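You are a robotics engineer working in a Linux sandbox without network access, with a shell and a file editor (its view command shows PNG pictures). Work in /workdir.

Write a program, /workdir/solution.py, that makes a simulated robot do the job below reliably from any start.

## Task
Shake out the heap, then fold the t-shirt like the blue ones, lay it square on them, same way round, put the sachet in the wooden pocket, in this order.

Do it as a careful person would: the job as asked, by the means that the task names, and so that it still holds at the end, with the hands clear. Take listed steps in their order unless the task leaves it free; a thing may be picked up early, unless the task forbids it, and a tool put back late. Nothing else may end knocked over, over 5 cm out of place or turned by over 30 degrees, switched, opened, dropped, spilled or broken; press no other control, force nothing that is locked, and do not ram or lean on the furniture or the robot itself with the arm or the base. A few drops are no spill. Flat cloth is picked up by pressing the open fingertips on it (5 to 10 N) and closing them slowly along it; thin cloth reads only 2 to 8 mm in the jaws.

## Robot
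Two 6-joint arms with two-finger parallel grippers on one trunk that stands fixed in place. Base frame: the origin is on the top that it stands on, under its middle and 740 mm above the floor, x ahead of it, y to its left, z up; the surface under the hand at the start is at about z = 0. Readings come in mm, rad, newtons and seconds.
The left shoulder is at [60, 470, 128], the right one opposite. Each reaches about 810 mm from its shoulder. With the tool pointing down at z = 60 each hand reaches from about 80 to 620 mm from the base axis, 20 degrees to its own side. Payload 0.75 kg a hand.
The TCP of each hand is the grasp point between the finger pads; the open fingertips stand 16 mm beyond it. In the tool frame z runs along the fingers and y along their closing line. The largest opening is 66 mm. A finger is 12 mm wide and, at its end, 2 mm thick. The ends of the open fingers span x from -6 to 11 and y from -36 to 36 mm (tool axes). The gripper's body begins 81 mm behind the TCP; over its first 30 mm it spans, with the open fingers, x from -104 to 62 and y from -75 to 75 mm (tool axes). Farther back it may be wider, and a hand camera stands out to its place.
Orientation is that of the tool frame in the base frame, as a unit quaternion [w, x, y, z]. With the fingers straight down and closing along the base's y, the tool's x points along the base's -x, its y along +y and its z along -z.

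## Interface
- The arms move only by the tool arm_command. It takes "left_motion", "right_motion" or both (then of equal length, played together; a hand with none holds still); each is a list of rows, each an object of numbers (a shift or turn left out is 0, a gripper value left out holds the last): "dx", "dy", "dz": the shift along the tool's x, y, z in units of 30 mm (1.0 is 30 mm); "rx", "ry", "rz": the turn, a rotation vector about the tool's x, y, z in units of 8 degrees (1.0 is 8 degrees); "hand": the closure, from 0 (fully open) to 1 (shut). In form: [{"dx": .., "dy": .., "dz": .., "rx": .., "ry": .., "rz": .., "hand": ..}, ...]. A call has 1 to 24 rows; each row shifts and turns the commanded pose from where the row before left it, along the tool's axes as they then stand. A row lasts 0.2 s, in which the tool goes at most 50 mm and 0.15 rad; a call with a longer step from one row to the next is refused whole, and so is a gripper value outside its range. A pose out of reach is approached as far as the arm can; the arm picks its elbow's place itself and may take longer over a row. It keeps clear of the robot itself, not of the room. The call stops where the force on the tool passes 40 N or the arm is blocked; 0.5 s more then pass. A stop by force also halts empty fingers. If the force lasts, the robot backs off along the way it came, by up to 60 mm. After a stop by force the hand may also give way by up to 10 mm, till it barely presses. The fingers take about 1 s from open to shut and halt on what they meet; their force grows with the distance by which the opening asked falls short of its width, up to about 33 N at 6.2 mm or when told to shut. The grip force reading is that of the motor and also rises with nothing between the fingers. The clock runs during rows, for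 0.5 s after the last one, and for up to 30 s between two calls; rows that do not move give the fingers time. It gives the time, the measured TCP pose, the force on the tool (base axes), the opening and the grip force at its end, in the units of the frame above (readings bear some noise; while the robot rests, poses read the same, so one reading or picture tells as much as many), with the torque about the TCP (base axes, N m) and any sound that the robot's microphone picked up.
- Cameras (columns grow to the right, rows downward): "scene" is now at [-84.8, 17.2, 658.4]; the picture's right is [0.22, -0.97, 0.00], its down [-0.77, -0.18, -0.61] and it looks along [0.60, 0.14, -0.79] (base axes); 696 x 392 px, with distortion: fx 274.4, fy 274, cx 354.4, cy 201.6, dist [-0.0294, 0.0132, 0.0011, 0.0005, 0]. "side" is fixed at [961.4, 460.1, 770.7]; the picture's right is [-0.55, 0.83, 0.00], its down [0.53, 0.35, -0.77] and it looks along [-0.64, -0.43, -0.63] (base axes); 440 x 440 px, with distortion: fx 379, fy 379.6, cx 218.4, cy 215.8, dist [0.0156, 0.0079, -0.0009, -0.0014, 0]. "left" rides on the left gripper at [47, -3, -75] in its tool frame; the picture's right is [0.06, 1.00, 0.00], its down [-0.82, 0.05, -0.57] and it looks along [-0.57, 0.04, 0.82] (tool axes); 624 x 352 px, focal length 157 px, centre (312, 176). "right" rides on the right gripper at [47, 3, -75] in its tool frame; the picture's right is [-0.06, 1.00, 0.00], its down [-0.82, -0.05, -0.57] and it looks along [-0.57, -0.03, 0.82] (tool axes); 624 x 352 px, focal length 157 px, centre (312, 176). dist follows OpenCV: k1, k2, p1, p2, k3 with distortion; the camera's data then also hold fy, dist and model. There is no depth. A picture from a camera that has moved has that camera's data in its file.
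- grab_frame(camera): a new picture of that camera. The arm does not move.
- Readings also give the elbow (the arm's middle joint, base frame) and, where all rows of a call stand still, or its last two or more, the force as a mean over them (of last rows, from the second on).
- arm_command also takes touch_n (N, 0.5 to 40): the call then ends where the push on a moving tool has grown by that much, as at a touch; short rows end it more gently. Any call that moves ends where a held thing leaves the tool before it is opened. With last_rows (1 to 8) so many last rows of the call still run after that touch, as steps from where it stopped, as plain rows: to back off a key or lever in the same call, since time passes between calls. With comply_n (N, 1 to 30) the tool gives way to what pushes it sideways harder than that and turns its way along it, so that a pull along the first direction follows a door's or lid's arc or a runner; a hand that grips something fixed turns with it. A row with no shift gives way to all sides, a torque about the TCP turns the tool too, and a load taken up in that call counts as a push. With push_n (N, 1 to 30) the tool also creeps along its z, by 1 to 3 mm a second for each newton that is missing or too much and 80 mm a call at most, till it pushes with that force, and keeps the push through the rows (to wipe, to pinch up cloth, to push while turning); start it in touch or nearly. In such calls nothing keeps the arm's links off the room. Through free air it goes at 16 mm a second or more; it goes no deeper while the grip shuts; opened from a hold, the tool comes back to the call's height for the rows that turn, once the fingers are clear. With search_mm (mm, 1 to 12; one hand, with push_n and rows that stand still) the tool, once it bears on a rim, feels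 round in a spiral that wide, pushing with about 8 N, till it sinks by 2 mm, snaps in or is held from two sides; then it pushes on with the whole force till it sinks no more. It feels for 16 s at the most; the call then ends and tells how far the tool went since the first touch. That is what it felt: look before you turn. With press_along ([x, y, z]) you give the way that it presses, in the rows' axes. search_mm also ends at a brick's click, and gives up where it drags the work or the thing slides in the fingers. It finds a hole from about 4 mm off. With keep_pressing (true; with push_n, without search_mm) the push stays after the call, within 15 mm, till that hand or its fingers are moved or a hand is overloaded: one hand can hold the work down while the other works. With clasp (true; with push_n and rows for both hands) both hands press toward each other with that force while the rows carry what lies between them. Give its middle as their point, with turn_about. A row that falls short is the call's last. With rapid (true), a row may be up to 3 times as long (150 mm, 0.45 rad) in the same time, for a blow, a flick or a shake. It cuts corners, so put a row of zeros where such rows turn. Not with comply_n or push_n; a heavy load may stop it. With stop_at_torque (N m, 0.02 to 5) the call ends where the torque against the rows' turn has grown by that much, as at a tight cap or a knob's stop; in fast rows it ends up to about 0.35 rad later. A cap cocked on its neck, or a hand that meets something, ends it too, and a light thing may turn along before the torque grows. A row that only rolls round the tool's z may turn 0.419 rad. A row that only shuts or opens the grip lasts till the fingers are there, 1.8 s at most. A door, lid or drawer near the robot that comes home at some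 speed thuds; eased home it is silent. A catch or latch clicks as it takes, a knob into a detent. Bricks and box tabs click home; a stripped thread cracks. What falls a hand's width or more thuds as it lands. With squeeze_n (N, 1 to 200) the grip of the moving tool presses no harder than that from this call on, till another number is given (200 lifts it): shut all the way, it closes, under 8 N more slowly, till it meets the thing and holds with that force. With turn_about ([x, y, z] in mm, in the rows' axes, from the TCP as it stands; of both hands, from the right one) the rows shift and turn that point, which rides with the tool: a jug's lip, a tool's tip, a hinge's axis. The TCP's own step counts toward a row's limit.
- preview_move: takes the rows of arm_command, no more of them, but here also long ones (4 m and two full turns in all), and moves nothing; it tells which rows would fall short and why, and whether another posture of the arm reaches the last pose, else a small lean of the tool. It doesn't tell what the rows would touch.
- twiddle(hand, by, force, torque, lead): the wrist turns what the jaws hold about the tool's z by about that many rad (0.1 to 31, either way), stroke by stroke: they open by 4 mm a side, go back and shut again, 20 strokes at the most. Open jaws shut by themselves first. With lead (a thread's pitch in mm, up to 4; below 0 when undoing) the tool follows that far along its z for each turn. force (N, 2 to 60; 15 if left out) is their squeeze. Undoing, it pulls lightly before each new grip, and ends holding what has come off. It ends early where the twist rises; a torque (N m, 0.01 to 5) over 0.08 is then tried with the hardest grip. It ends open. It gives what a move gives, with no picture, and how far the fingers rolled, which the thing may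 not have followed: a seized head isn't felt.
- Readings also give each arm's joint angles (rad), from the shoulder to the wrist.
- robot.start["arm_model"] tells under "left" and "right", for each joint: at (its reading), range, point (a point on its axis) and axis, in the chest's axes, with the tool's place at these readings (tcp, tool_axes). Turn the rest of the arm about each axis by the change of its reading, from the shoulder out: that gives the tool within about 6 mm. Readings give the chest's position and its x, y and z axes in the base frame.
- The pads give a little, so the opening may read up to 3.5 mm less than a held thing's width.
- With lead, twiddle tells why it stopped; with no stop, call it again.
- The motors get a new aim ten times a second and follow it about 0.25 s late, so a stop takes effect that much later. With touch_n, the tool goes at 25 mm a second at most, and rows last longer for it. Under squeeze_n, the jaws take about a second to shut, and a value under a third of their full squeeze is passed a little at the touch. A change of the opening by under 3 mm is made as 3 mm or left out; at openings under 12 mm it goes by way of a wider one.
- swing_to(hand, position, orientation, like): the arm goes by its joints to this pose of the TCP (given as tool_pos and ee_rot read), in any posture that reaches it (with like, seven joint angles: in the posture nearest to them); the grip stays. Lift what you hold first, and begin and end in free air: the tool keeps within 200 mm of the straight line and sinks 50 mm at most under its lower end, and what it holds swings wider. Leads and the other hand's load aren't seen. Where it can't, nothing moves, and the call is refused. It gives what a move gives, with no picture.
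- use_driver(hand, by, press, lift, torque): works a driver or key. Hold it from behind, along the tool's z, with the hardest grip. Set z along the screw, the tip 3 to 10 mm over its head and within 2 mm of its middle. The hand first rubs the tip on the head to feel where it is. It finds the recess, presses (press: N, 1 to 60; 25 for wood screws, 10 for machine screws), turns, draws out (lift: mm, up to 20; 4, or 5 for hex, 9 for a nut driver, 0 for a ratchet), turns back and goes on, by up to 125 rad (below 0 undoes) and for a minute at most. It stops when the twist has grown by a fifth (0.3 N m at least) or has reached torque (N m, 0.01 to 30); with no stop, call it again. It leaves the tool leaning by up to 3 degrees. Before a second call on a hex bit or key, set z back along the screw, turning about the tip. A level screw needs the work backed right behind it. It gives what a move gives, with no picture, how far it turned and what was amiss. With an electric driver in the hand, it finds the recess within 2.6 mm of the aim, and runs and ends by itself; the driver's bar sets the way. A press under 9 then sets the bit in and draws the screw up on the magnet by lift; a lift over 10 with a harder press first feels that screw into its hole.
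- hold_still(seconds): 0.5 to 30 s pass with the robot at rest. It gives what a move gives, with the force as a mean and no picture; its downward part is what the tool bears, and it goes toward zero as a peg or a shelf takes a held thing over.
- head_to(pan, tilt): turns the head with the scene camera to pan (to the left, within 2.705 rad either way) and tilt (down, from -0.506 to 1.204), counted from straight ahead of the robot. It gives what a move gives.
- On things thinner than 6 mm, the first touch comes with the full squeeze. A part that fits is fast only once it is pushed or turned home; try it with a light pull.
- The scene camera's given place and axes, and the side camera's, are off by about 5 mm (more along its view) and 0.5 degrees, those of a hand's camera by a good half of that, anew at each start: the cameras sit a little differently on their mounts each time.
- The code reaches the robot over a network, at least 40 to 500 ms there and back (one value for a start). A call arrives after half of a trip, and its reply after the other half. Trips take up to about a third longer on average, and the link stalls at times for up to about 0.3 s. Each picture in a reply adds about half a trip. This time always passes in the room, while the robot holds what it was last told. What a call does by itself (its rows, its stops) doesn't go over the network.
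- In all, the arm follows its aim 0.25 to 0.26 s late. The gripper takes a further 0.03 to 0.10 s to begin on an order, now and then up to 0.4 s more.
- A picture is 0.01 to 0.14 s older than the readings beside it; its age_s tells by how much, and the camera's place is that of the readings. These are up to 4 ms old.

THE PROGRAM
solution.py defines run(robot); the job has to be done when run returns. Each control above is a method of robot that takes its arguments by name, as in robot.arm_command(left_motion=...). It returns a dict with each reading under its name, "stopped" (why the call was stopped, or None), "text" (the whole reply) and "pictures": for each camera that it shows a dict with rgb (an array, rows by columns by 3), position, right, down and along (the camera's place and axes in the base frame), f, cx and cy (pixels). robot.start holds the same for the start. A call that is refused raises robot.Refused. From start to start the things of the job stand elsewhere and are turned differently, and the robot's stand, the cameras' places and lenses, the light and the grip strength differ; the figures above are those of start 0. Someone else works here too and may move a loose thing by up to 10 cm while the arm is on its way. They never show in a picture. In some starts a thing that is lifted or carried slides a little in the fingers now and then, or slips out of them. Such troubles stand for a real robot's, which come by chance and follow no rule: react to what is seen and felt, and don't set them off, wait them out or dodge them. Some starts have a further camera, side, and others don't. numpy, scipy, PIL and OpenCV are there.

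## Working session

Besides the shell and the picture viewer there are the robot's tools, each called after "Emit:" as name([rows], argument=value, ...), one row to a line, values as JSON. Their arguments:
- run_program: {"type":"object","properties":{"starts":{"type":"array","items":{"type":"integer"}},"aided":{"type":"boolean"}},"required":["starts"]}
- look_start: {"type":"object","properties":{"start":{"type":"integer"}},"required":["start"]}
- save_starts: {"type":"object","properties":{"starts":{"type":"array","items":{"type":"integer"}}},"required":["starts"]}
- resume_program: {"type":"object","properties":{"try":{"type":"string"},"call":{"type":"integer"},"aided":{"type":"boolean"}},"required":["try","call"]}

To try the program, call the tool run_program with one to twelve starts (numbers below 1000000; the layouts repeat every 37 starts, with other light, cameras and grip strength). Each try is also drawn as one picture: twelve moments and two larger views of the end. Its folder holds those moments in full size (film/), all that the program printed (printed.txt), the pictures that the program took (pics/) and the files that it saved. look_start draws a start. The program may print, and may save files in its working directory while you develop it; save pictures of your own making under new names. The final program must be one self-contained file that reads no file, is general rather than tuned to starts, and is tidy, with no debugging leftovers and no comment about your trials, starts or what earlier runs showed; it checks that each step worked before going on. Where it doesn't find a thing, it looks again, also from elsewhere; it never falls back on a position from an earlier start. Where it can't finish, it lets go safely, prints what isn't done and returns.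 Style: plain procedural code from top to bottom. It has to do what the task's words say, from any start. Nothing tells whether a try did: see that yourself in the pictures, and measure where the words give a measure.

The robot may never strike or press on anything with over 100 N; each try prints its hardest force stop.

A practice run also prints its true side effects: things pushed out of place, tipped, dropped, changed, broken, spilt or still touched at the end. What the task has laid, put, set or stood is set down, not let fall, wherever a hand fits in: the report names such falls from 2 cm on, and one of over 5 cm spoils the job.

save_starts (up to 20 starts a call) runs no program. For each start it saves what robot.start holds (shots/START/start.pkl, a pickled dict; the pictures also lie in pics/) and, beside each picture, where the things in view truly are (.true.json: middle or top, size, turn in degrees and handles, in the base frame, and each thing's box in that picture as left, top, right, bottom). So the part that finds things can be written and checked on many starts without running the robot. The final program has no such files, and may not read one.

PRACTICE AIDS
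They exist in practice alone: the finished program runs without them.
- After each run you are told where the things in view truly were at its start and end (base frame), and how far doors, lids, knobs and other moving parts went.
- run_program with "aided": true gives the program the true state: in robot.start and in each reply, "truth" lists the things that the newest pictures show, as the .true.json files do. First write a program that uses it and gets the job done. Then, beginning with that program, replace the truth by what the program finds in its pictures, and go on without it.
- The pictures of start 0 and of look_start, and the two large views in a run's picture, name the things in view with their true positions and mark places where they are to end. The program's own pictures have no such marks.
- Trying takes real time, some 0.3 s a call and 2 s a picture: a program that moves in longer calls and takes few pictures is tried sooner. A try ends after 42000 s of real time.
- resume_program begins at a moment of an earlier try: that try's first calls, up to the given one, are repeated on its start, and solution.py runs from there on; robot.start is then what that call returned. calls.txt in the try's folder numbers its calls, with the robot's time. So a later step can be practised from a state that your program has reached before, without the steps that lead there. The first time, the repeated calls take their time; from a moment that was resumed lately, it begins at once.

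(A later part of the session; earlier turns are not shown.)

Emit:
run_program(starts=[129,130,131,132,133,134,135,136,137,138,140,178], aided=true)

```text
start 129: the program ran to its end; ended at 231 s after 153 calls; force stops 0; side effects: none; picture: runs/035_start129/film.png
truly, at the start (base frame, mm): yellow t-shirt middle [448.0, 146.0, 32.0], its own corners (two of the hem, then the upper outer ends) [[527.0, 152.0, 1.0], [455.0, 142.0, 1.0], [397.0, 243.0, 1.0], [504.0, 70.0, 1.0]], the middle of its top edge [364.0, 167.0, 5.0], 21% lying open; sachet middle [521.0, -369.0, 11.0], turned -62.0 degrees; wooden pocket top [377.0, 396.0, 8.0], turned 85.0 degrees; linen board middle [506.0, 386.0, 13.0], turned 85.0 degrees; folded blue t-shirt middle [554.0, 380.0, 39.0], turned 86.0 degrees; folded blue t-shirt middle [552.0, 388.0, 18.0], turned 85.0 degrees
truly, at the end (base frame, mm): yellow t-shirt middle [557.0, 365.0, 62.0], its own corners (two of the hem, then the upper outer ends) [[469.0, 324.0, 56.0], [500.0, 415.0, 65.0], [559.0, 404.0, 64.0], [558.0, 296.0, 59.0]], the middle of its top edge [435.0, 393.0, 52.0], 33% lying open; sachet middle [368.0, 379.0, 19.0], turned -97.0 degrees; wooden pocket top [371.0, 397.0, 8.0], turned 82.0 degrees; linen board middle [499.0, 379.0, 13.0], turned 82.0 degrees; folded blue t-shirt middle [547.0, 369.0, 39.0], turned 83.0 degrees; folded blue t-shirt middle [546.0, 380.0, 18.0], turned 81.0 degrees
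Not done: the t-shirt is on the pile, but its edges are not square with it.

start 130: the program ran to its end; ended at 246 s after 152 calls; force stops 0; side effects: none; picture: runs/035_start130/film.png
truly, at the start (base frame, mm): yellow t-shirt middle [435.0, 59.0, 32.0], its own corners (two of the hem, then the upper outer ends) [[513.0, 51.0, 1.0], [441.0, 55.0, 1.0], [402.0, 165.0, 1.0], [476.0, -26.0, 1.0]], the middle of its top edge [356.0, 95.0, 5.0], 21% lying open; sachet middle [473.0, -426.0, 11.0], turned -128.0 degrees; wooden pocket top [288.0, 363.0, 8.0], turned 82.0 degrees; folded blue t-shirt middle [463.0, 336.0, 39.0], turned 83.0 degrees; linen board middle [415.0, 345.0, 13.0], turned 82.0 degrees; folded blue t-shirt middle [462.0, 347.0, 18.0], turned 81.0 degrees
truly, at the end (base frame, mm): yellow t-shirt middle [468.0, 324.0, 63.0], its own corners (two of the hem, then the upper outer ends) [[397.0, 304.0, 64.0], [399.0, 365.0, 57.0], [455.0, 295.0, 69.0], [449.0, 344.0, 69.0]], the middle of its top edge [351.0, 351.0, 51.0], 28% lying open; sachet middle [293.0, 353.0, 19.0], turned 81.0 degrees; wooden pocket top [289.0, 360.0, 8.0], turned 80.0 degrees; linen board middle [417.0, 338.0, 13.0], turned 80.0 degrees; folded blue t-shirt middle [464.0, 327.0, 39.0], turned 81.0 degrees; folded blue t-shirt middle [463.0, 338.0, 18.0], turned 79.0 degrees

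start 131: the program ran to its end; ended at 247 s after 159 calls; force stops 0; side effects: none; picture: runs/035_start131/film.png
truly, at the start (base frame, mm): yellow t-shirt middle [466.0, 116.0, 32.0], its own corners (two of the hem, then the upper outer ends) [[540.0, 143.0, 1.0], [473.0, 115.0, 1.0], [391.0, 197.0, 1.0], [540.0, 58.0, 1.0]], the middle of its top edge [379.0, 115.0, 5.0], 20% lying open; sachet middle [488.0, -344.0, 11.0], turned 108.0 degrees; wooden pocket top [342.0, 379.0, 8.0], turned 109.0 degrees; linen board middle [464.0, 420.0, 13.0], turned 109.0 degrees; folded blue t-shirt middle [511.0, 433.0, 39.0], turned 109.0 degrees; folded blue t-shirt middle [507.0, 435.0, 18.0], turned 108.0 degrees
truly, at the end (base frame, mm): yellow t-shirt middle [518.0, 437.0, 60.0], its own corners (two of the hem, then the upper outer ends) [[460.0, 388.0, 56.0], [431.0, 455.0, 60.0], [454.0, 438.0, 62.0], [458.0, 404.0, 55.0]], the middle of its top edge [397.0, 410.0, 50.0], 34% lying open; sachet middle [342.0, 375.0, 19.0], turned 108.0 degrees; wooden pocket top [340.0, 383.0, 8.0], turned 107.0 degrees; linen board middle [463.0, 420.0, 13.0], turned 107.0 degrees; folded blue t-shirt middle [511.0, 431.0, 39.0], turned 107.0 degrees; folded blue t-shirt middle [507.0, 433.0, 18.0], turned 106.0 degrees

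start 132: the program ran to its end; ended at 260 s after 164 calls; force stops 0; side effects: none; picture: runs/035_start132/film.png
truly, at the start (base frame, mm): yellow t-shirt middle [336.0, 45.0, 32.0], its own corners (two of the hem, then the upper outer ends) [[415.0, 46.0, 1.0], [342.0, 41.0, 1.0], [290.0, 145.0, 1.0], [387.0, -34.0, 1.0]], the middle of its top edge [253.0, 71.0, 5.0], 21% lying open; sachet middle [361.0, -446.0, 11.0], turned -25.0 degrees; wooden pocket top [212.0, 385.0, 8.0], turned 70.0 degrees; folded blue t-shirt middle [378.0, 323.0, 39.0], turned 71.0 degrees; folded blue t-shirt middle [379.0, 328.0, 18.0], turned 70.0 degrees; linen board middle [333.0, 342.0, 13.0], turned 70.0 degrees
truly, at the end (base frame, mm): yellow t-shirt middle [394.0, 315.0, 61.0], its own corners (two of the hem, then the upper outer ends) [[309.0, 297.0, 68.0], [358.0, 389.0, 70.0], [356.0, 343.0, 67.0], [324.0, 312.0, 59.0]], the middle of its top edge [283.0, 361.0, 51.0], 33% lying open; sachet middle [226.0, 372.0, 19.0], turned -112.0 degrees; wooden pocket top [225.0, 382.0, 8.0], turned 68.0 degrees; linen board middle [344.0, 334.0, 13.0], turned 68.0 degrees; folded blue t-shirt middle [389.0, 314.0, 39.0], turned 69.0 degrees; folded blue t-shirt middle [390.0, 317.0, 18.0], turned 68.0 degrees

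start 133: the program ran to its end; ended at 241 s after 163 calls; force stops 0; side effects: none; picture: runs/035_start133/film.png
truly, at the start (base frame, mm): yellow t-shirt middle [425.0, 73.0, 32.0], its own corners (two of the hem, then the upper outer ends) [[501.0, 95.0, 1.0], [432.0, 71.0, 1.0], [356.0, 159.0, 1.0], [495.0, 10.0, 1.0]], the middle of its top edge [338.0, 77.0, 5.0], 20% lying open; sachet middle [461.0, -371.0, 11.0], turned 63.0 degrees; wooden pocket top [306.0, 363.0, 8.0], turned 101.0 degrees; linen board middle [432.0, 388.0, 13.0], turned 101.0 degrees; folded blue t-shirt middle [480.0, 395.0, 39.0], turned 102.0 degrees; folded blue t-shirt middle [476.0, 394.0, 18.0], turned 101.0 degrees
truly, at the end (base frame, mm): yellow t-shirt middle [481.0, 387.0, 64.0], its own corners (two of the hem, then the upper outer ends) [[398.0, 290.0, 53.0], [409.0, 409.0, 57.0], [444.0, 357.0, 82.0], [428.0, 397.0, 57.0]], the middle of its top edge [361.0, 397.0, 51.0], 30% lying open; sachet middle [310.0, 358.0, 19.0], turned -82.0 degrees; wooden pocket top [304.0, 360.0, 8.0], turned 99.0 degrees; linen board middle [432.0, 379.0, 13.0], turned 99.0 degrees; folded blue t-shirt middle [480.0, 385.0, 39.0], turned 100.0 degrees; folded blue t-shirt middle [476.0, 383.0, 18.0], turned 98.0 degrees

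start 134: the program ran to its end; ended at 243 s after 143 calls; force stops 0; side effects: none; picture: runs/035_start134/film.png
truly, at the start (base frame, mm): yellow t-shirt middle [288.0, 73.0, 32.0], its own corners (two of the hem, then the upper outer ends) [[366.0, 84.0, 1.0], [295.0, 70.0, 1.0], [230.0, 166.0, 1.0], [349.0, 1.0, 1.0]], the middle of its top edge [202.0, 88.0, 5.0], 21% lying open; sachet middle [414.0, -360.0, 11.0], turned -22.0 degrees; wooden pocket top [232.0, 380.0, 8.0], turned 93.0 degrees; folded blue t-shirt middle [410.0, 385.0, 39.0], turned 93.0 degrees; folded blue t-shirt middle [405.0, 388.0, 18.0], turned 92.0 degrees; linen board middle [361.0, 385.0, 13.0], turned 93.0 degrees
truly, at the end (base frame, mm): yellow t-shirt middle [420.0, 373.0, 63.0], its own corners (two of the hem, then the upper outer ends) [[348.0, 352.0, 59.0], [349.0, 417.0, 60.0], [404.0, 368.0, 69.0], [417.0, 343.0, 69.0]], the middle of its top edge [292.0, 378.0, 48.0], 32% lying open; sachet middle [240.0, 375.0, 19.0], turned -88.0 degrees; wooden pocket top [236.0, 378.0, 8.0], turned 90.0 degrees; linen board middle [365.0, 378.0, 13.0], turned 90.0 degrees; folded blue t-shirt middle [414.0, 376.0, 39.0], turned 91.0 degrees; folded blue t-shirt middle [412.0, 381.0, 18.0], turned 90.0 degrees
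Not done: the t-shirt is on the pile, but its edges are not square with it.

start 135: the program ran to its end; ended at 233 s after 150 calls; force stops 0; side effects: none; picture: runs/035_start135/film.png
truly, at the start (base frame, mm): yellow t-shirt middle [260.0, 7.0, 32.0], its own corners (two of the hem, then the upper outer ends) [[339.0, 0.0, 1.0], [266.0, 3.0, 1.0], [225.0, 112.0, 1.0], [303.0, -77.0, 1.0]], the middle of its top edge [180.0, 42.0, 5.0], 21% lying open; sachet middle [381.0, -456.0, 11.0], turned 12.0 degrees; wooden pocket top [213.0, 359.0, 8.0], turned 77.0 degrees; folded blue t-shirt middle [385.0, 318.0, 39.0], turned 78.0 degrees; folded blue t-shirt middle [385.0, 327.0, 18.0], turned 77.0 degrees; linen board middle [339.0, 331.0, 13.0], turned 77.0 degrees
truly, at the end (base frame, mm): yellow t-shirt middle [391.0, 308.0, 63.0], its own corners (two of the hem, then the upper outer ends) [[321.0, 304.0, 63.0], [337.0, 366.0, 64.0], [351.0, 284.0, 80.0], [370.0, 292.0, 58.0]], the middle of its top edge [284.0, 361.0, 51.0], 30% lying open; sachet middle [219.0, 353.0, 19.0], turned -105.0 degrees; wooden pocket top [218.0, 362.0, 8.0], turned 74.0 degrees; linen board middle [342.0, 326.0, 13.0], turned 74.0 degrees; folded blue t-shirt middle [388.0, 310.0, 39.0], turned 75.0 degrees; folded blue t-shirt middle [389.0, 317.0, 18.0], turned 73.0 degrees

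start 136: the program ran to its end; ended at 254 s after 160 calls; force stops 0; side effects: none; picture: runs/035_start136/film.png
truly, at the start (base frame, mm): yellow t-shirt middle [460.0, 151.0, 32.0], its own corners (two of the hem, then the upper outer ends) [[538.0, 164.0, 1.0], [467.0, 148.0, 1.0], [400.0, 243.0, 1.0], [523.0, 80.0, 1.0]], the middle of its top edge [374.0, 164.0, 5.0], 20% lying open; sachet middle [410.0, -287.0, 11.0], turned -138.0 degrees; wooden pocket top [262.0, 443.0, 8.0], turned 91.0 degrees; folded blue t-shirt middle [440.0, 445.0, 39.0], turned 92.0 degrees; linen board middle [391.0, 446.0, 13.0], turned 91.0 degrees; folded blue t-shirt middle [436.0, 448.0, 18.0], turned 91.0 degrees
truly, at the end (base frame, mm): yellow t-shirt middle [445.0, 445.0, 61.0], its own corners (two of the hem, then the upper outer ends) [[371.0, 411.0, 61.0], [355.0, 482.0, 55.0], [411.0, 405.0, 72.0], [389.0, 457.0, 54.0]], the middle of its top edge [326.0, 447.0, 51.0], 30% lying open; sachet middle [268.0, 436.0, 19.0], turned 90.0 degrees; wooden pocket top [263.0, 445.0, 8.0], turned 92.0 degrees; linen board middle [392.0, 448.0, 13.0], turned 92.0 degrees; folded blue t-shirt middle [441.0, 447.0, 39.0], turned 92.0 degrees; folded blue t-shirt middle [436.0, 451.0, 18.0], turned 91.0 degrees

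start 137: the program ran to its end; ended at 241 s after 151 calls; force stops 0; side effects: none; picture: runs/035_start137/film.png
truly, at the start (base frame, mm): yellow t-shirt middle [380.0, -37.0, 32.0], its own corners (two of the hem, then the upper outer ends) [[459.0, -40.0, 1.0], [387.0, -41.0, 1.0], [340.0, 66.0, 1.0], [428.0, -119.0, 1.0]], the middle of its top edge [299.0, -7.0, 5.0], 21% lying open; sachet middle [478.0, -470.0, 11.0], turned 25.0 degrees; wooden pocket top [343.0, 309.0, 8.0], turned 78.0 degrees; folded blue t-shirt middle [515.0, 268.0, 39.0], turned 78.0 degrees; linen board middle [469.0, 281.0, 13.0], turned 78.0 degrees; folded blue t-shirt middle [515.0, 278.0, 18.0], turned 77.0 degrees
truly, at the end (base frame, mm): yellow t-shirt middle [521.0, 269.0, 62.0], its own corners (two of the hem, then the upper outer ends) [[444.0, 282.0, 59.0], [446.0, 339.0, 57.0], [522.0, 257.0, 70.0], [499.0, 293.0, 54.0]], the middle of its top edge [403.0, 281.0, 53.0], 29% lying open; sachet middle [346.0, 304.0, 19.0], turned -103.0 degrees; wooden pocket top [343.0, 313.0, 8.0], turned 76.0 degrees; linen board middle [468.0, 281.0, 13.0], turned 76.0 degrees; folded blue t-shirt middle [514.0, 267.0, 39.0], turned 76.0 degrees; folded blue t-shirt middle [515.0, 275.0, 18.0], turned 75.0 degrees

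start 138: the program ran to its end; ended at 237 s after 156 calls; force stops 0; side effects: none; picture: runs/035_start138/film.png
truly, at the start (base frame, mm): yellow t-shirt middle [493.0, 126.0, 32.0], its own corners (two of the hem, then the upper outer ends) [[572.0, 134.0, 1.0], [500.0, 122.0, 1.0], [439.0, 222.0, 1.0], [552.0, 51.0, 1.0]], the middle of its top edge [409.0, 144.0, 5.0], 20% lying open; sachet middle [568.0, -315.0, 11.0], turned 67.0 degrees; wooden pocket top [378.0, 421.0, 8.0], turned 104.0 degrees; linen board middle [503.0, 453.0, 13.0], turned 104.0 degrees
truly, at the end (base frame, mm): yellow t-shirt middle [558.0, 459.0, 62.0], its own corners (two of the hem, then the upper outer ends) [[510.0, 406.0, 73.0], [464.0, 469.0, 61.0], [542.0, 435.0, 61.0], [516.0, 432.0, 54.0]], the middle of its top edge [450.0, 424.0, 51.0], 31% lying open; sachet middle [384.0, 412.0, 19.0], turned -71.0 degrees; wooden pocket top [379.0, 417.0, 8.0], turned 104.0 degrees; linen board middle [505.0, 448.0, 13.0], turned 104.0 degrees; folded blue t-shirt middle [552.0, 457.0, 39.0], turned 104.0 degrees; folded blue t-shirt middle [548.0, 456.0, 18.0], turned 103.0 degrees
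Not done: the t-shirt is on the pile, but its edges are not square with it.

start 140: the program ran to its end; ended at 256 s after 150 calls; force stops 0; side effects: none; picture: runs/035_start140/film.png
truly, at the start (base frame, mm): yellow t-shirt middle [393.0, 113.0, 32.0], its own corners (two of the hem, then the upper outer ends) [[467.0, 86.0, 1.0], [397.0, 107.0, 1.0], [386.0, 223.0, 1.0], [413.0, 20.0, 1.0]], the middle of its top edge [324.0, 167.0, 5.0], 21% lying open; sachet middle [474.0, -340.0, 11.0], turned 41.0 degrees; wooden pocket top [315.0, 431.0, 8.0], turned 88.0 degrees; folded blue t-shirt middle [493.0, 423.0, 39.0], turned 89.0 degrees; linen board middle [444.0, 427.0, 13.0], turned 88.0 degrees; folded blue t-shirt middle [491.0, 429.0, 18.0], turned 88.0 degrees
truly, at the end (base frame, mm): yellow t-shirt middle [489.0, 410.0, 63.0], its own corners (two of the hem, then the upper outer ends) [[431.0, 386.0, 57.0], [424.0, 451.0, 62.0], [433.0, 384.0, 68.0], [455.0, 411.0, 54.0]], the middle of its top edge [363.0, 416.0, 51.0], 32% lying open; sachet middle [298.0, 418.0, 19.0], turned -91.0 degrees; wooden pocket top [300.0, 424.0, 8.0], turned 87.0 degrees; linen board middle [429.0, 417.0, 13.0], turned 87.0 degrees; folded blue t-shirt middle [477.0, 412.0, 39.0], turned 88.0 degrees; folded blue t-shirt middle [476.0, 419.0, 18.0], turned 86.0 degrees

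start 178: the program ran to its end; ended at 291 s after 166 calls; force stops 0; side effects: none; picture: runs/035_start178/film.png
truly, at the start (base frame, mm): yellow t-shirt middle [369.0, 153.0, 32.0], its own corners (two of the hem, then the upper outer ends) [[436.0, 110.0, 1.0], [372.0, 146.0, 1.0], [387.0, 262.0, 1.0], [368.0, 59.0, 1.0]], the middle of its top edge [315.0, 221.0, 5.0], 20% lying open; sachet middle [60.0, -237.0, 11.0], turned -68.0 degrees; wooden pocket top [555.0, 432.0, 8.0], turned 34.0 degrees; linen board middle [627.0, 325.0, 13.0], turned 34.0 degrees; folded blue t-shirt middle [652.0, 284.0, 39.0], turned 35.0 degrees; folded blue t-shirt middle [660.0, 291.0, 18.0], turned 33.0 degrees
truly, at the end (base frame, mm): yellow t-shirt middle [639.0, 281.0, 62.0], its own corners (two of the hem, then the upper outer ends) [[510.0, 347.0, 50.0], [651.0, 378.0, 61.0], [648.0, 351.0, 72.0], [590.0, 325.0, 55.0]], the middle of its top edge [583.0, 373.0, 52.0], 32% lying open; sachet middle [547.0, 430.0, 19.0], turned 31.0 degrees; wooden pocket top [548.0, 432.0, 8.0], turned 32.0 degrees
Not done: the t-shirt is on the pile, but its edges are not square with it.
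```

```bash
cd /workdir/runs && for s in 129 130 131 132 133 134 135 136 137 138 140 178; do echo "=== $s"; grep -E "MISHAP|MISSED|STOPPED|on pile|   off |half|packet|strip|hem now|^end|not found|frame \[.* width|unreach" 035_start$s/log.txt | grep -v "cover 0\.[0-8]" | cut -c1-200; grep -A1 "on pile" 035_start$s/log.txt | tail -1 | cut -c1-190; done; python3 ../dev/fin3.py 035_start{129,130,131,132,133,134,135,136,137,138,140,178}
```

```text
=== 129
   frame [133.2 -39.1  -0.5] width 306 cover 0.999
== 106.7 strip [330.2 -41.5   1.5] [-205.  221.] [(20, 89, 88), (60, 90, 88), (100, 89, 89), (140, 88, 89), (180, 86, 88), (220, 85, 87), (260, 86, 86), (300, 85, 84), (340, 84, 82), (380, 81, 85)]
   hem now [-130.   17.]
== 125.1 packet [218. 242.] [-181.   62.]
   half [117.  97.] frame [261.4 -27.2   0.4] grips {'left': array([84., 60.]), 'right': array([ 80., -60.])}
   off [-3. -5.]
== 162.6 on pile: near far left left right right [10. -4. 21.  2. 36. 11.]
   MISHAP RuntimeError: the fingers have missed the sachet
   STOPPED 202.3 stopped in row 8 (right hand): the force on the tool changed by as much as was asked; the commanded pose now lies on the row's line, as far along as the tool got []
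   STOPPED 226.0 stopped in row 6 (left hand): the force on the tool changed by as much as was asked; the commanded pose now lies on the row's line, as far along as the tool got []
end 230.7
      truth {'centre': [428.0, 215.0, 62.0], 'corners': [[292.0, 161.0, 61.0], [463.0, 82.0, 65.0], [558.0, 251.0, 69.0], [382.0, 354.0, 79.0]], 'top_z': 88.0, 'own_corners': [[332.0, 209.0,
=== 130
   frame [125.  -33.2  -3.4] width 315 cover 1.0
== 111.3 strip [319.8 -47.6  -2.6] [-212.  224.] [(20, 87, 78), (60, 89, 83), (100, 89, 87), (140, 86, 88), (180, 84, 88), (220, 84, 86), (260, 82, 86), (300, 82, 83), (340, 84, 79), (380, 83, 75)]
   hem now [-118.    3.]
== 136.3 packet [231. 238.] [-162.   80.]
   half [118.  91.] frame [269.9 -47.   -2.6] grips {'left': array([82., 60.]), 'right': array([ 84., -60.])}
   off [-3. -2.]
== 176.3 on pile: near far left left right right [17. -1.  2. -9.  7. -5.]
   STOPPED 203.6 stopped in row 8 (right hand): the force on the tool changed by as much as was asked; the commanded pose now lies on the row's line, as far along as the tool got []
   MISHAP RuntimeError: the fingers have missed the sachet
   STOPPED 240.6 stopped in row 8 (left hand): the force on the tool changed by as much as was asked; the commanded pose now lies on the row's line, as far along as the tool got []
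end 245.6
      truth {'centre': [344.0, 201.0, 63.0], 'corners': [[218.0, 138.0, 57.0], [420.0, 96.0, 59.0], [443.0, 284.0, 61.0], [248.0, 301.0, 54.0]], 'top_z': 87.0, 'own_corners': [[274.0, 179.0,
=== 131
   frame [111.  -41.2  -1.3] width 321 cover 1.0
   MISSED ['left', 'right']
== 110.9 strip [310.4 -48.8   0.4] [-213.  224.] [(20, 90, 86), (60, 90, 88), (100, 93, 95), (140, 95, 95), (180, 94, 95), (220, 93, 93), (260, 92, 93), (300, 92, 90), (340, 87, 88), (380, 78, 84)]
   MISSED ['left', 'right']
   hem now [-127.    5.]
== 141.2 packet [240. 242.] [-185.   66.]
   half [122.  97.] frame [243.  -41.5  -1.7] grips {'left': array([88., 60.]), 'right': array([ 88., -60.])}
   off [-16.  -5.]
== 187.7 on pile: near far left left right right [17.  6. 16. 10. 22.  2.]
   STOPPED 218.0 stopped in row 8 (right hand): the force on the tool changed by as much as was asked; the commanded pose now lies on the row's line, as far along as the tool got []
   STOPPED 241.5 stopped in row 7 (left hand): the force on the tool changed by as much as was asked; the commanded pose now lies on the row's line, as far along as the tool got []
end 246.2
      truth {'centre': [380.0, 210.0, 60.0], 'corners': [[249.0, 129.0, 52.0], [444.0, 84.0, 61.0], [507.0, 269.0, 55.0], [336.0, 355.0, 31.0]], 'top_z': 83.0, 'own_corners': [[304.0, 203.0,
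=== 132
   frame [123.3 -68.9  -3.3] width 318 cover 1.0
== 110.3 strip [321.1 -77.1  -1.1] [-209.  228.] [(20, 93, 86), (60, 92, 91), (100, 97, 97), (140, 96, 96), (180, 95, 96), (220, 93, 95), (260, 92, 90), (300, 90, 87), (340, 86, 87), (380, 77, 84)]
   MISSED ['right']
   hem now [-122.   11.]
== 144.8 packet [228. 240.] [-171.   80.]
   half [119.  99.] frame [266.2 -65.3  -6.4] grips {'left': array([84., 60.]), 'right': array([ 87., -60.])}
   off [-6. -9.]
   off [-1.  1.]
== 200.1 on pile: near far left left right right [14. -3. 24. 12. 22.  7.]
   STOPPED 230.3 stopped in row 8 (right hand): the force on the tool changed by as much as was asked; the commanded pose now lies on the row's line, as far along as the tool got []
   STOPPED 254.4 stopped in row 5 (left hand): the force on the tool changed by as much as was asked; the commanded pose now lies on the row's line, as far along as the tool got []
end 259.8
      truth {'centre': [375.0, 227.0, 61.0], 'corners': [[259.0, 137.0, 43.0], [441.0, 104.0, 63.0], [499.0, 302.0, 59.0], [300.0, 343.0, 59.0]], 'top_z': 86.0, 'own_corners': [[292.0, 201.0
=== 133
   MISSED ['right']
   frame [139.3 -47.9   4.5] width 304 cover 1.0
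== 112.8 strip [335.7 -23.2   8.6] [-207.  225.] [(20, 88, 68), (60, 86, 79), (100, 85, 84), (140, 80, 88), (180, 81, 87), (220, 79, 82), (260, 77, 77), (300, 77, 75), (340, 76, 71), (380, 73, 68)]
   hem now [-138.   13.]
== 132.9 packet [226. 227.] [-169.   63.]
   half [115.  91.] frame [274.1 -24.1   6.2] grips {'left': array([71., 60.]), 'right': array([ 82., -60.])}
   off [-12.   5.]
== 172.8 on pile: near far left left right right [ 14.  -1.  24. -11.   2.   7.]
   MISHAP RuntimeError: the fingers have missed the sachet
   STOPPED 212.7 stopped in row 7 (right hand): the force on the tool changed by as much as was asked; the commanded pose now lies on the row's line, as far along as the tool got []
   STOPPED 235.7 stopped in row 6 (left hand): the force on the tool changed by as much as was asked; the commanded pose now lies on the row's line, as far along as the tool got []
end 240.2
      truth {'centre': [430.0, 235.0, 64.0], 'corners': [[296.0, 186.0, 52.0], [472.0, 117.0, 61.0], [562.0, 264.0, 58.0], [405.0, 375.0, 64.0]], 'top_z': 90.0, 'own_corners': [[308.0, 200.0
=== 134
   frame [122.9 -37.7  -3.9] width 322 cover 1.0
== 110.9 strip [325.6 -54.7  -2.8] [-215.  228.] [(20, 90, 84), (60, 90, 87), (100, 91, 91), (140, 89, 91), (180, 90, 91), (220, 89, 91), (260, 87, 89), (300, 87, 85), (340, 87, 85), (380, 85, 81)]
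   hem now [-127.   -8.]
== 134.5 packet [242. 237.] [-184.   73.]
   half [124.  97.] frame [260.3 -58.8  -5. ] grips {'left': array([90., 60.]), 'right': array([ 88., -60.])}
   off [-3. -4.]
== 178.5 on pile: near far left left right right [21.  2.  8.  4. 25. -7.]
   STOPPED 210.6 stopped in row 9 (right hand): the force on the tool changed by as much as was asked; the commanded pose now lies on the row's line, as far along as the tool got []
   STOPPED 236.7 stopped in row 7 (left hand): the force on the tool changed by as much as was asked; the commanded pose now lies on the row's line, as far along as the tool got []
end 241.9
      truth {'centre': [335.0, 201.0, 63.0], 'corners': [[227.0, 109.0, 44.0], [423.0, 101.0, 66.0], [446.0, 283.0, 63.0], [228.0, 298.0, 57.0]], 'top_z': 86.0, 'own_corners': [[260.0, 190.0
=== 135
   frame [120.7 -55.8  -1.1] width 320 cover 1.0
== 110.0 strip [ 3.214e+02 -6.040e+01  1.000e-01] [-211.  227.] [(20, 85, 81), (60, 87, 85), (100, 87, 87), (140, 84, 87), (180, 84, 84), (220, 84, 82), (260, 82, 82), (300, 82, 80), (340, 79, 80), (3
   MISSED ['right']
   hem now [-123.   20.]
== 137.8 packet [230. 240.] [-175.   79.]
   half [124.  93.] frame [264.5 -42.8  -1.2] grips {'left': array([90., 60.]), 'right': array([ 83., -60.])}
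   off [-4.  0.]
== 176.4 on pile: near far left left right right [17.  1. 16. -4.  5.  6.]
   STOPPED 203.3 stopped in row 8 (right hand): the force on the tool changed by as much as was asked; the commanded pose now lies on the row's line, as far along as the tool got []
   STOPPED 227.9 stopped in row 9 (left hand): the force on the tool changed by as much as was asked; the commanded pose now lies on the row's line, as far along as the tool got []
end 232.7
      truth {'centre': [346.0, 222.0, 63.0], 'corners': [[210.0, 167.0, 61.0], [409.0, 101.0, 57.0], [471.0, 273.0, 58.0], [282.0, 351.0, 53.0]], 'top_z': 86.0, 'own_corners': [[275.0, 221.0
=== 136
   frame [ 1.268e+02 -5.100e+00  1.000e-01] width 320 cover 1.0
== 109.2 strip [324.9  -2.3   1. ] [-210.  228.] [(20, 86, 82), (60, 87, 85), (100, 88, 90), (140, 90, 90), (180, 87, 87), (220, 86, 86), (260, 84, 84), (300, 81, 81), (340, 79, 79), (380, 71, 77)]
   hem now [-117.   14.]
== 129.6 packet [228. 236.] [-158.   82.]
   half [117.  92.] frame [277.8  12.2  -0.8] grips {'left': array([83., 60.]), 'right': array([ 82., -60.])}
   half [119.  96.] frame [ 2.67e+02 -7.72e+01  1.00e-01] grips {'left': array([86., 60.]), 'right': array([ 87., -60.])}
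   off [ 0. -3.]
== 193.4 on pile: near far left left right right [13.  3.  3. -0. 14. -5.]
   STOPPED 223.9 stopped in row 8 (right hand): the force on the tool changed by as much as was asked; the commanded pose now lies on the row's line, as far along as the tool got []
   STOPPED 248.2 stopped in row 8 (left hand): the force on the tool changed by as much as was asked; the commanded pose now lies on the row's line, as far along as the tool got []
end 253.0
      truth {'centre': [335.0, 201.0, 61.0], 'corners': [[224.0, 108.0, 61.0], [426.0, 98.0, 66.0], [444.0, 279.0, 55.0], [242.0, 314.0, 61.0]], 'top_z': 81.0, 'own_corners': [[256.0, 179.0,
=== 137
   frame [131.  -86.6  -1.1] width 319 cover 1.0
== 106.5 strip [330.8 -85.1   1.3] [-211.  228.] [(20, 87, 79), (60, 87, 86), (100, 90, 93), (140, 95, 93), (180, 96, 92), (220, 93, 89), (260, 90, 88), (300, 85, 85), (340, 82, 82), (380, 79, 79)]
   hem now [-132.   -9.]
== 127.7 packet [232. 224.] [-172.   69.]
   half [117.  93.] frame [270.3 -94.1   3.1] grips {'left': array([81., 60.]), 'right': array([ 80., -60.])}
   off [-2.  3.]
== 173.7 on pile: near far left left right right [16. -3. 11. -3.  9. -4.]
   STOPPED 203.5 stopped in row 7 (right hand): the force on the tool changed by as much as was asked; the commanded pose now lies on the row's line, as far along as the tool got []
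   STOPPED 228.3 stopped in row 8 (left hand): the force on the tool changed by as much as was asked; the commanded pose now lies on the row's line, as far along as the tool got []
   not found sachet (0, 1.0)
   not found sachet (0.4, 0.9)
   not found sachet (-0.4, 0.9)
end 240.9
      truth {'centre': [395.0, 172.0, 62.0], 'corners': [[283.0, 89.0, 63.0], [479.0, 64.0, 61.0], [506.0, 250.0, 56.0], [326.0, 285.0, 66.0]], 'top_z': 84.0, 'own_corners': [[317.0, 178.0, 
=== 138
   frame [127.6 -46.1   1.8] width 322 cover 1.0
== 100.7 strip [329.2 -49.4   1.4] [-212.  224.] [(20, 90, 86), (60, 93, 89), (100, 94, 93), (140, 93, 97), (180, 92, 96), (220, 91, 95), (260, 90, 92), (300, 89, 89), (340, 88, 86), (380, 87, 83)]
   MISSED ['right']
   hem now [-139.  -20.]
== 128.8 packet [236. 233.] [-177.   64.]
   half [120.  96.] frame [265.  -70.8   4.1] grips {'left': array([84., 60.]), 'right': array([ 79., -60.])}
   off [ -4. -14.]
   off [-1. -3.]
== 177.2 on pile: near far left left right right [13.  7. 10.  8. 27. -5.]
   STOPPED 208.3 stopped in row 9 (right hand): the force on the tool changed by as much as was asked; the commanded pose now lies on the row's line, as far along as the tool got []
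   STOPPED 232.1 stopped in row 8 (left hand): the force on the tool changed by as much as was asked; the commanded pose now lies on the row's line, as far along as the tool got []
end 236.7
      truth {'centre': [359.0, 185.0, 62.0], 'corners': [[256.0, 86.0, 60.0], [445.0, 80.0, 66.0], [460.0, 277.0, 57.0], [266.0, 293.0, 66.0]], 'top_z': 85.0, 'own_corners': [[294.0, 156.0, 
=== 140
   MISSED ['right']
   frame [120.1 -28.6  -2.6] width 316 cover 1.0
== 120.0 strip [320.9 -50.7  -3. ] [-211.  228.] [(20, 86, 80), (60, 89, 83), (100, 91, 89), (140, 89, 91), (180, 87, 91), (220, 85, 90), (260, 84, 89), (300, 82, 83), (340, 84, 79), (380, 81, 73)]
   hem now [-120.   12.]
== 142.4 packet [231. 230.] [-181.   76.]
   half [122.  93.] frame [258.1 -38.4  -7.7] grips {'left': array([83., 60.]), 'right': array([ 85., -60.])}
   off [-10.  -8.]
== 191.1 on pile: near far left left right right [17.  9.  3.  3. 19. -7.]
   STOPPED 221.9 stopped in row 9 (right hand): the force on the tool changed by as much as was asked; the commanded pose now lies on the row's line, as far along as the tool got []
   STOPPED 249.6 stopped in row 10 (left hand): the force on the tool changed by as much as was asked; the commanded pose now lies on the row's line, as far along as the tool got []
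end 254.7
      truth {'centre': [366.0, 203.0, 63.0], 'corners': [[239.0, 133.0, 55.0], [447.0, 93.0, 75.0], [479.0, 280.0, 60.0], [271.0, 323.0, 54.0]], 'top_z': 82.0, 'own_corners': [[305.0, 190.0,
=== 178
   frame [105.8  53.8   4.5] width 311 cover 1.0
== 108.2 strip [299.6  74.    4.2] [-209.  228.] [(20, 88, 91), (60, 88, 93), (100, 94, 95), (140, 94, 95), (180, 91, 90), (220, 92, 89), (260, 91, 88), (300, 86, 86), (340, 81, 85), (380, 74, 81)]
   MISSED ['right']
   hem now [-115.   13.]
== 145.4 packet [232. 237.] [-151.   94.]
   half [120.  95.] frame [260.9  82.4   3. ] grips {'left': array([77., 60.]), 'right': array([ 78., -60.])}
   half [116. 108.] frame [280.1 -64.8   3.6] grips {'left': array([83., 60.]), 'right': array([ 68., -60.])}
   off [-11.   1.]
== 221.4 on pile: near far left left right right [ 5. -5. 25.  4. 21. 16.]
   STOPPED 255.1 stopped in row 7 (right hand): the force on the tool changed by as much as was asked; the commanded pose now lies on the row's line, as far along as the tool got []
   STOPPED 282.7 stopped in row 6 (left hand): the force on the tool changed by as much as was asked; the commanded pose now lies on the row's line, as far along as the tool got []
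end 289.5
      truth {'centre': [469.0, 165.0, 62.0], 'corners': [[465.0, 305.0, 59.0], [317.0, 165.0, 55.0], [481.0, 31.0, 63.0], [610.0, 180.0, 66.0]], 'top_z': 88.0, 'own_corners': [[325.0, 172.0,
```

View /workdir/view/m.png

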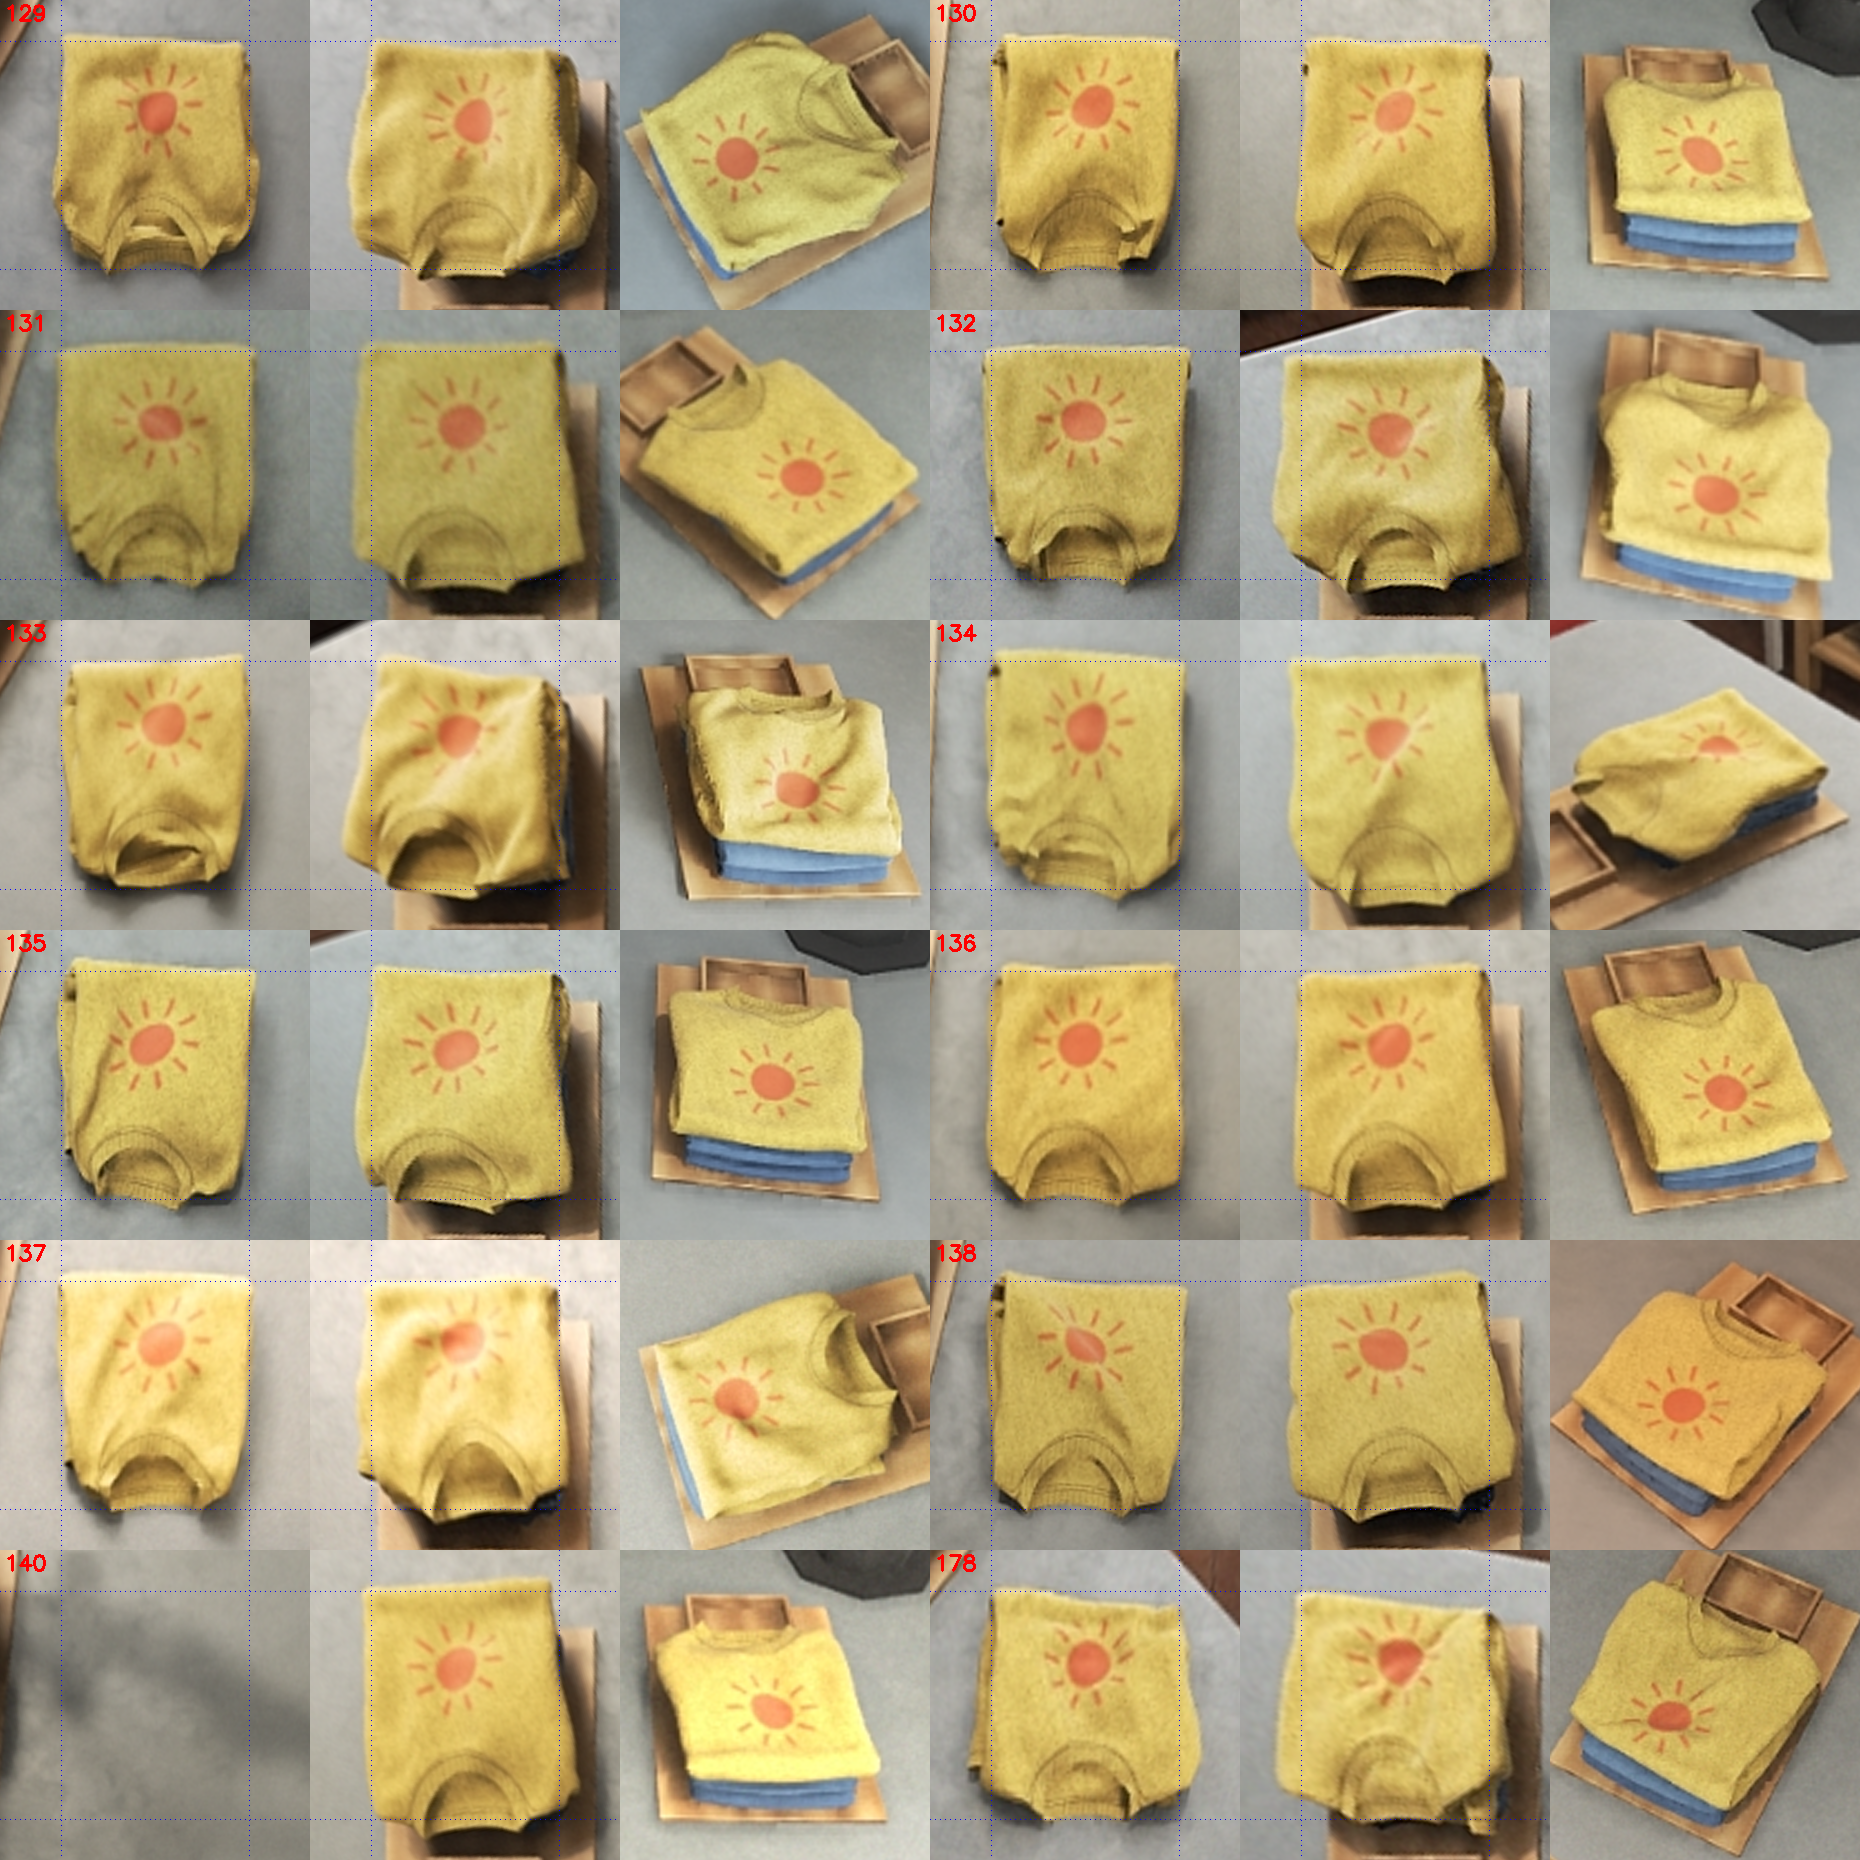

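```bash
cd /workdir/runs && for s in 129 130 131 132 133 134 135 136 137 138 140 178; do echo "=== $s $(grep -E 'sides cuff' 035_start$s/log.txt | head -1 | cut -c1-100)"; awk '/sides cuff/{p=1} /strip/{p=0} p' 035_start$s/log.txt | grep -E "  fold |edge" | tr '\n' ';' | tr -s ' '; echo; done;  K=waist,strip,packet S=1.6 W=1960 python3 ../dev/st2.py 035_start{129,130,131,132,133,134,135,136,137,138,140,178}
```

```text
=== 129 == 78.3 sides cuff {'left': array([254., 201.]), 'right': array([276., 185.])}
 edge left -4.0 rely 1.0; edge right -3.0 rely 1.0; fold left [254. 179.] [269. 192.] -40; fold right [276. 164.] [281. 182.] -30;
=== 130 == 84.5 sides cuff {'left': array([242., 214.]), 'right': array([273., 183.])}
 edge left -4.0 rely 1.0; edge right 0.0 rely 1.0; fold left [242. 192.] [260. 199.] -47; fold right [273. 165.] [279. 183.] -31;
=== 131 == 76.8 sides cuff {'left': array([259., 214.]), 'right': array([285., 204.])}
 edge left -1.0 rely 1.0; edge right 0.0 rely 1.0; edge left -3.0 rely 1.0; edge right 0.0 rely 1.0; fold left [259. 189.] [275. 198.] -46; fold right [285. 182.] [288. 201.] -49;
=== 132 == 83.3 sides cuff {'left': array([255., 211.]), 'right': array([289., 207.])}
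 edge left -1.0 rely 1.0; edge right 3.0 rely 1.0; fold left [255. 192.] [271. 202.] -50; fold right [289. 192.] [290. 211.] -59;
=== 133 == 84.2 sides cuff {'left': array([274., 218.]), 'right': array([314., 190.])}
 edge left -1.0 rely 1.0; edge right 2.0 rely 1.0; fold left [274. 199.] [288. 211.] -59; fold right [314. 174.] [306. 188.] -36;
=== 134 == 84.0 sides cuff {'left': array([255., 209.]), 'right': array([265., 193.])}
 edge left -9.0 rely 1.0; edge right -7.0 rely 1.0; fold left [255. 182.] [271. 192.] -40; fold right [265. 168.] [275. 184.] -32;
=== 135 == 80.1 sides cuff {'left': array([266., 217.]), 'right': array([278., 220.])}
 edge left -3.0 rely 1.0; edge right -5.0 rely 1.0; fold left [266. 196.] [282. 206.] -54; fold right [278. 197.] [290. 209.] -57;
=== 136 == 83.7 sides cuff {'left': array([262., 214.]), 'right': array([284., 218.])}
 edge left 5.0 rely 1.0; edge right -1.0 rely 1.0; fold left [262. 201.] [278. 211.] -59; fold right [284. 199.] [290. 213.] -61;
=== 137 == 80.8 sides cuff {'left': array([248., 193.]), 'right': array([292., 193.])}
 edge left -4.0 rely 1.0; edge right -3.0 rely 1.0; fold left [248. 171.] [262. 184.] -32; fold right [292. 172.] [291. 191.] -39;
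=== 138 == 75.8 sides cuff {'left': array([259., 195.]), 'right': array([262., 202.])}
 edge left -8.0 rely 1.0; edge right -3.0 rely 1.0; fold left [259. 169.] [271. 183.] -31; fold right [262. 181.] [275. 195.] -43;
=== 140 == 92.9 sides cuff {'left': array([260., 217.]), 'right': array([281., 182.])}
 edge left -2.0 rely 1.0; edge right -3.0 rely 1.0; fold left [260. 197.] [277. 205.] -53; fold right [281. 161.] [284. 180.] -28;
=== 178 == 82.3 sides cuff {'left': array([323., 175.]), 'right': array([251., 208.])}
 edge left -1.0 rely 1.0; edge right 1.0 rely 1.0; fold left [323. 156.] [315. 170.] -18; fold right [251. 191.] [268. 201.] -49;
```

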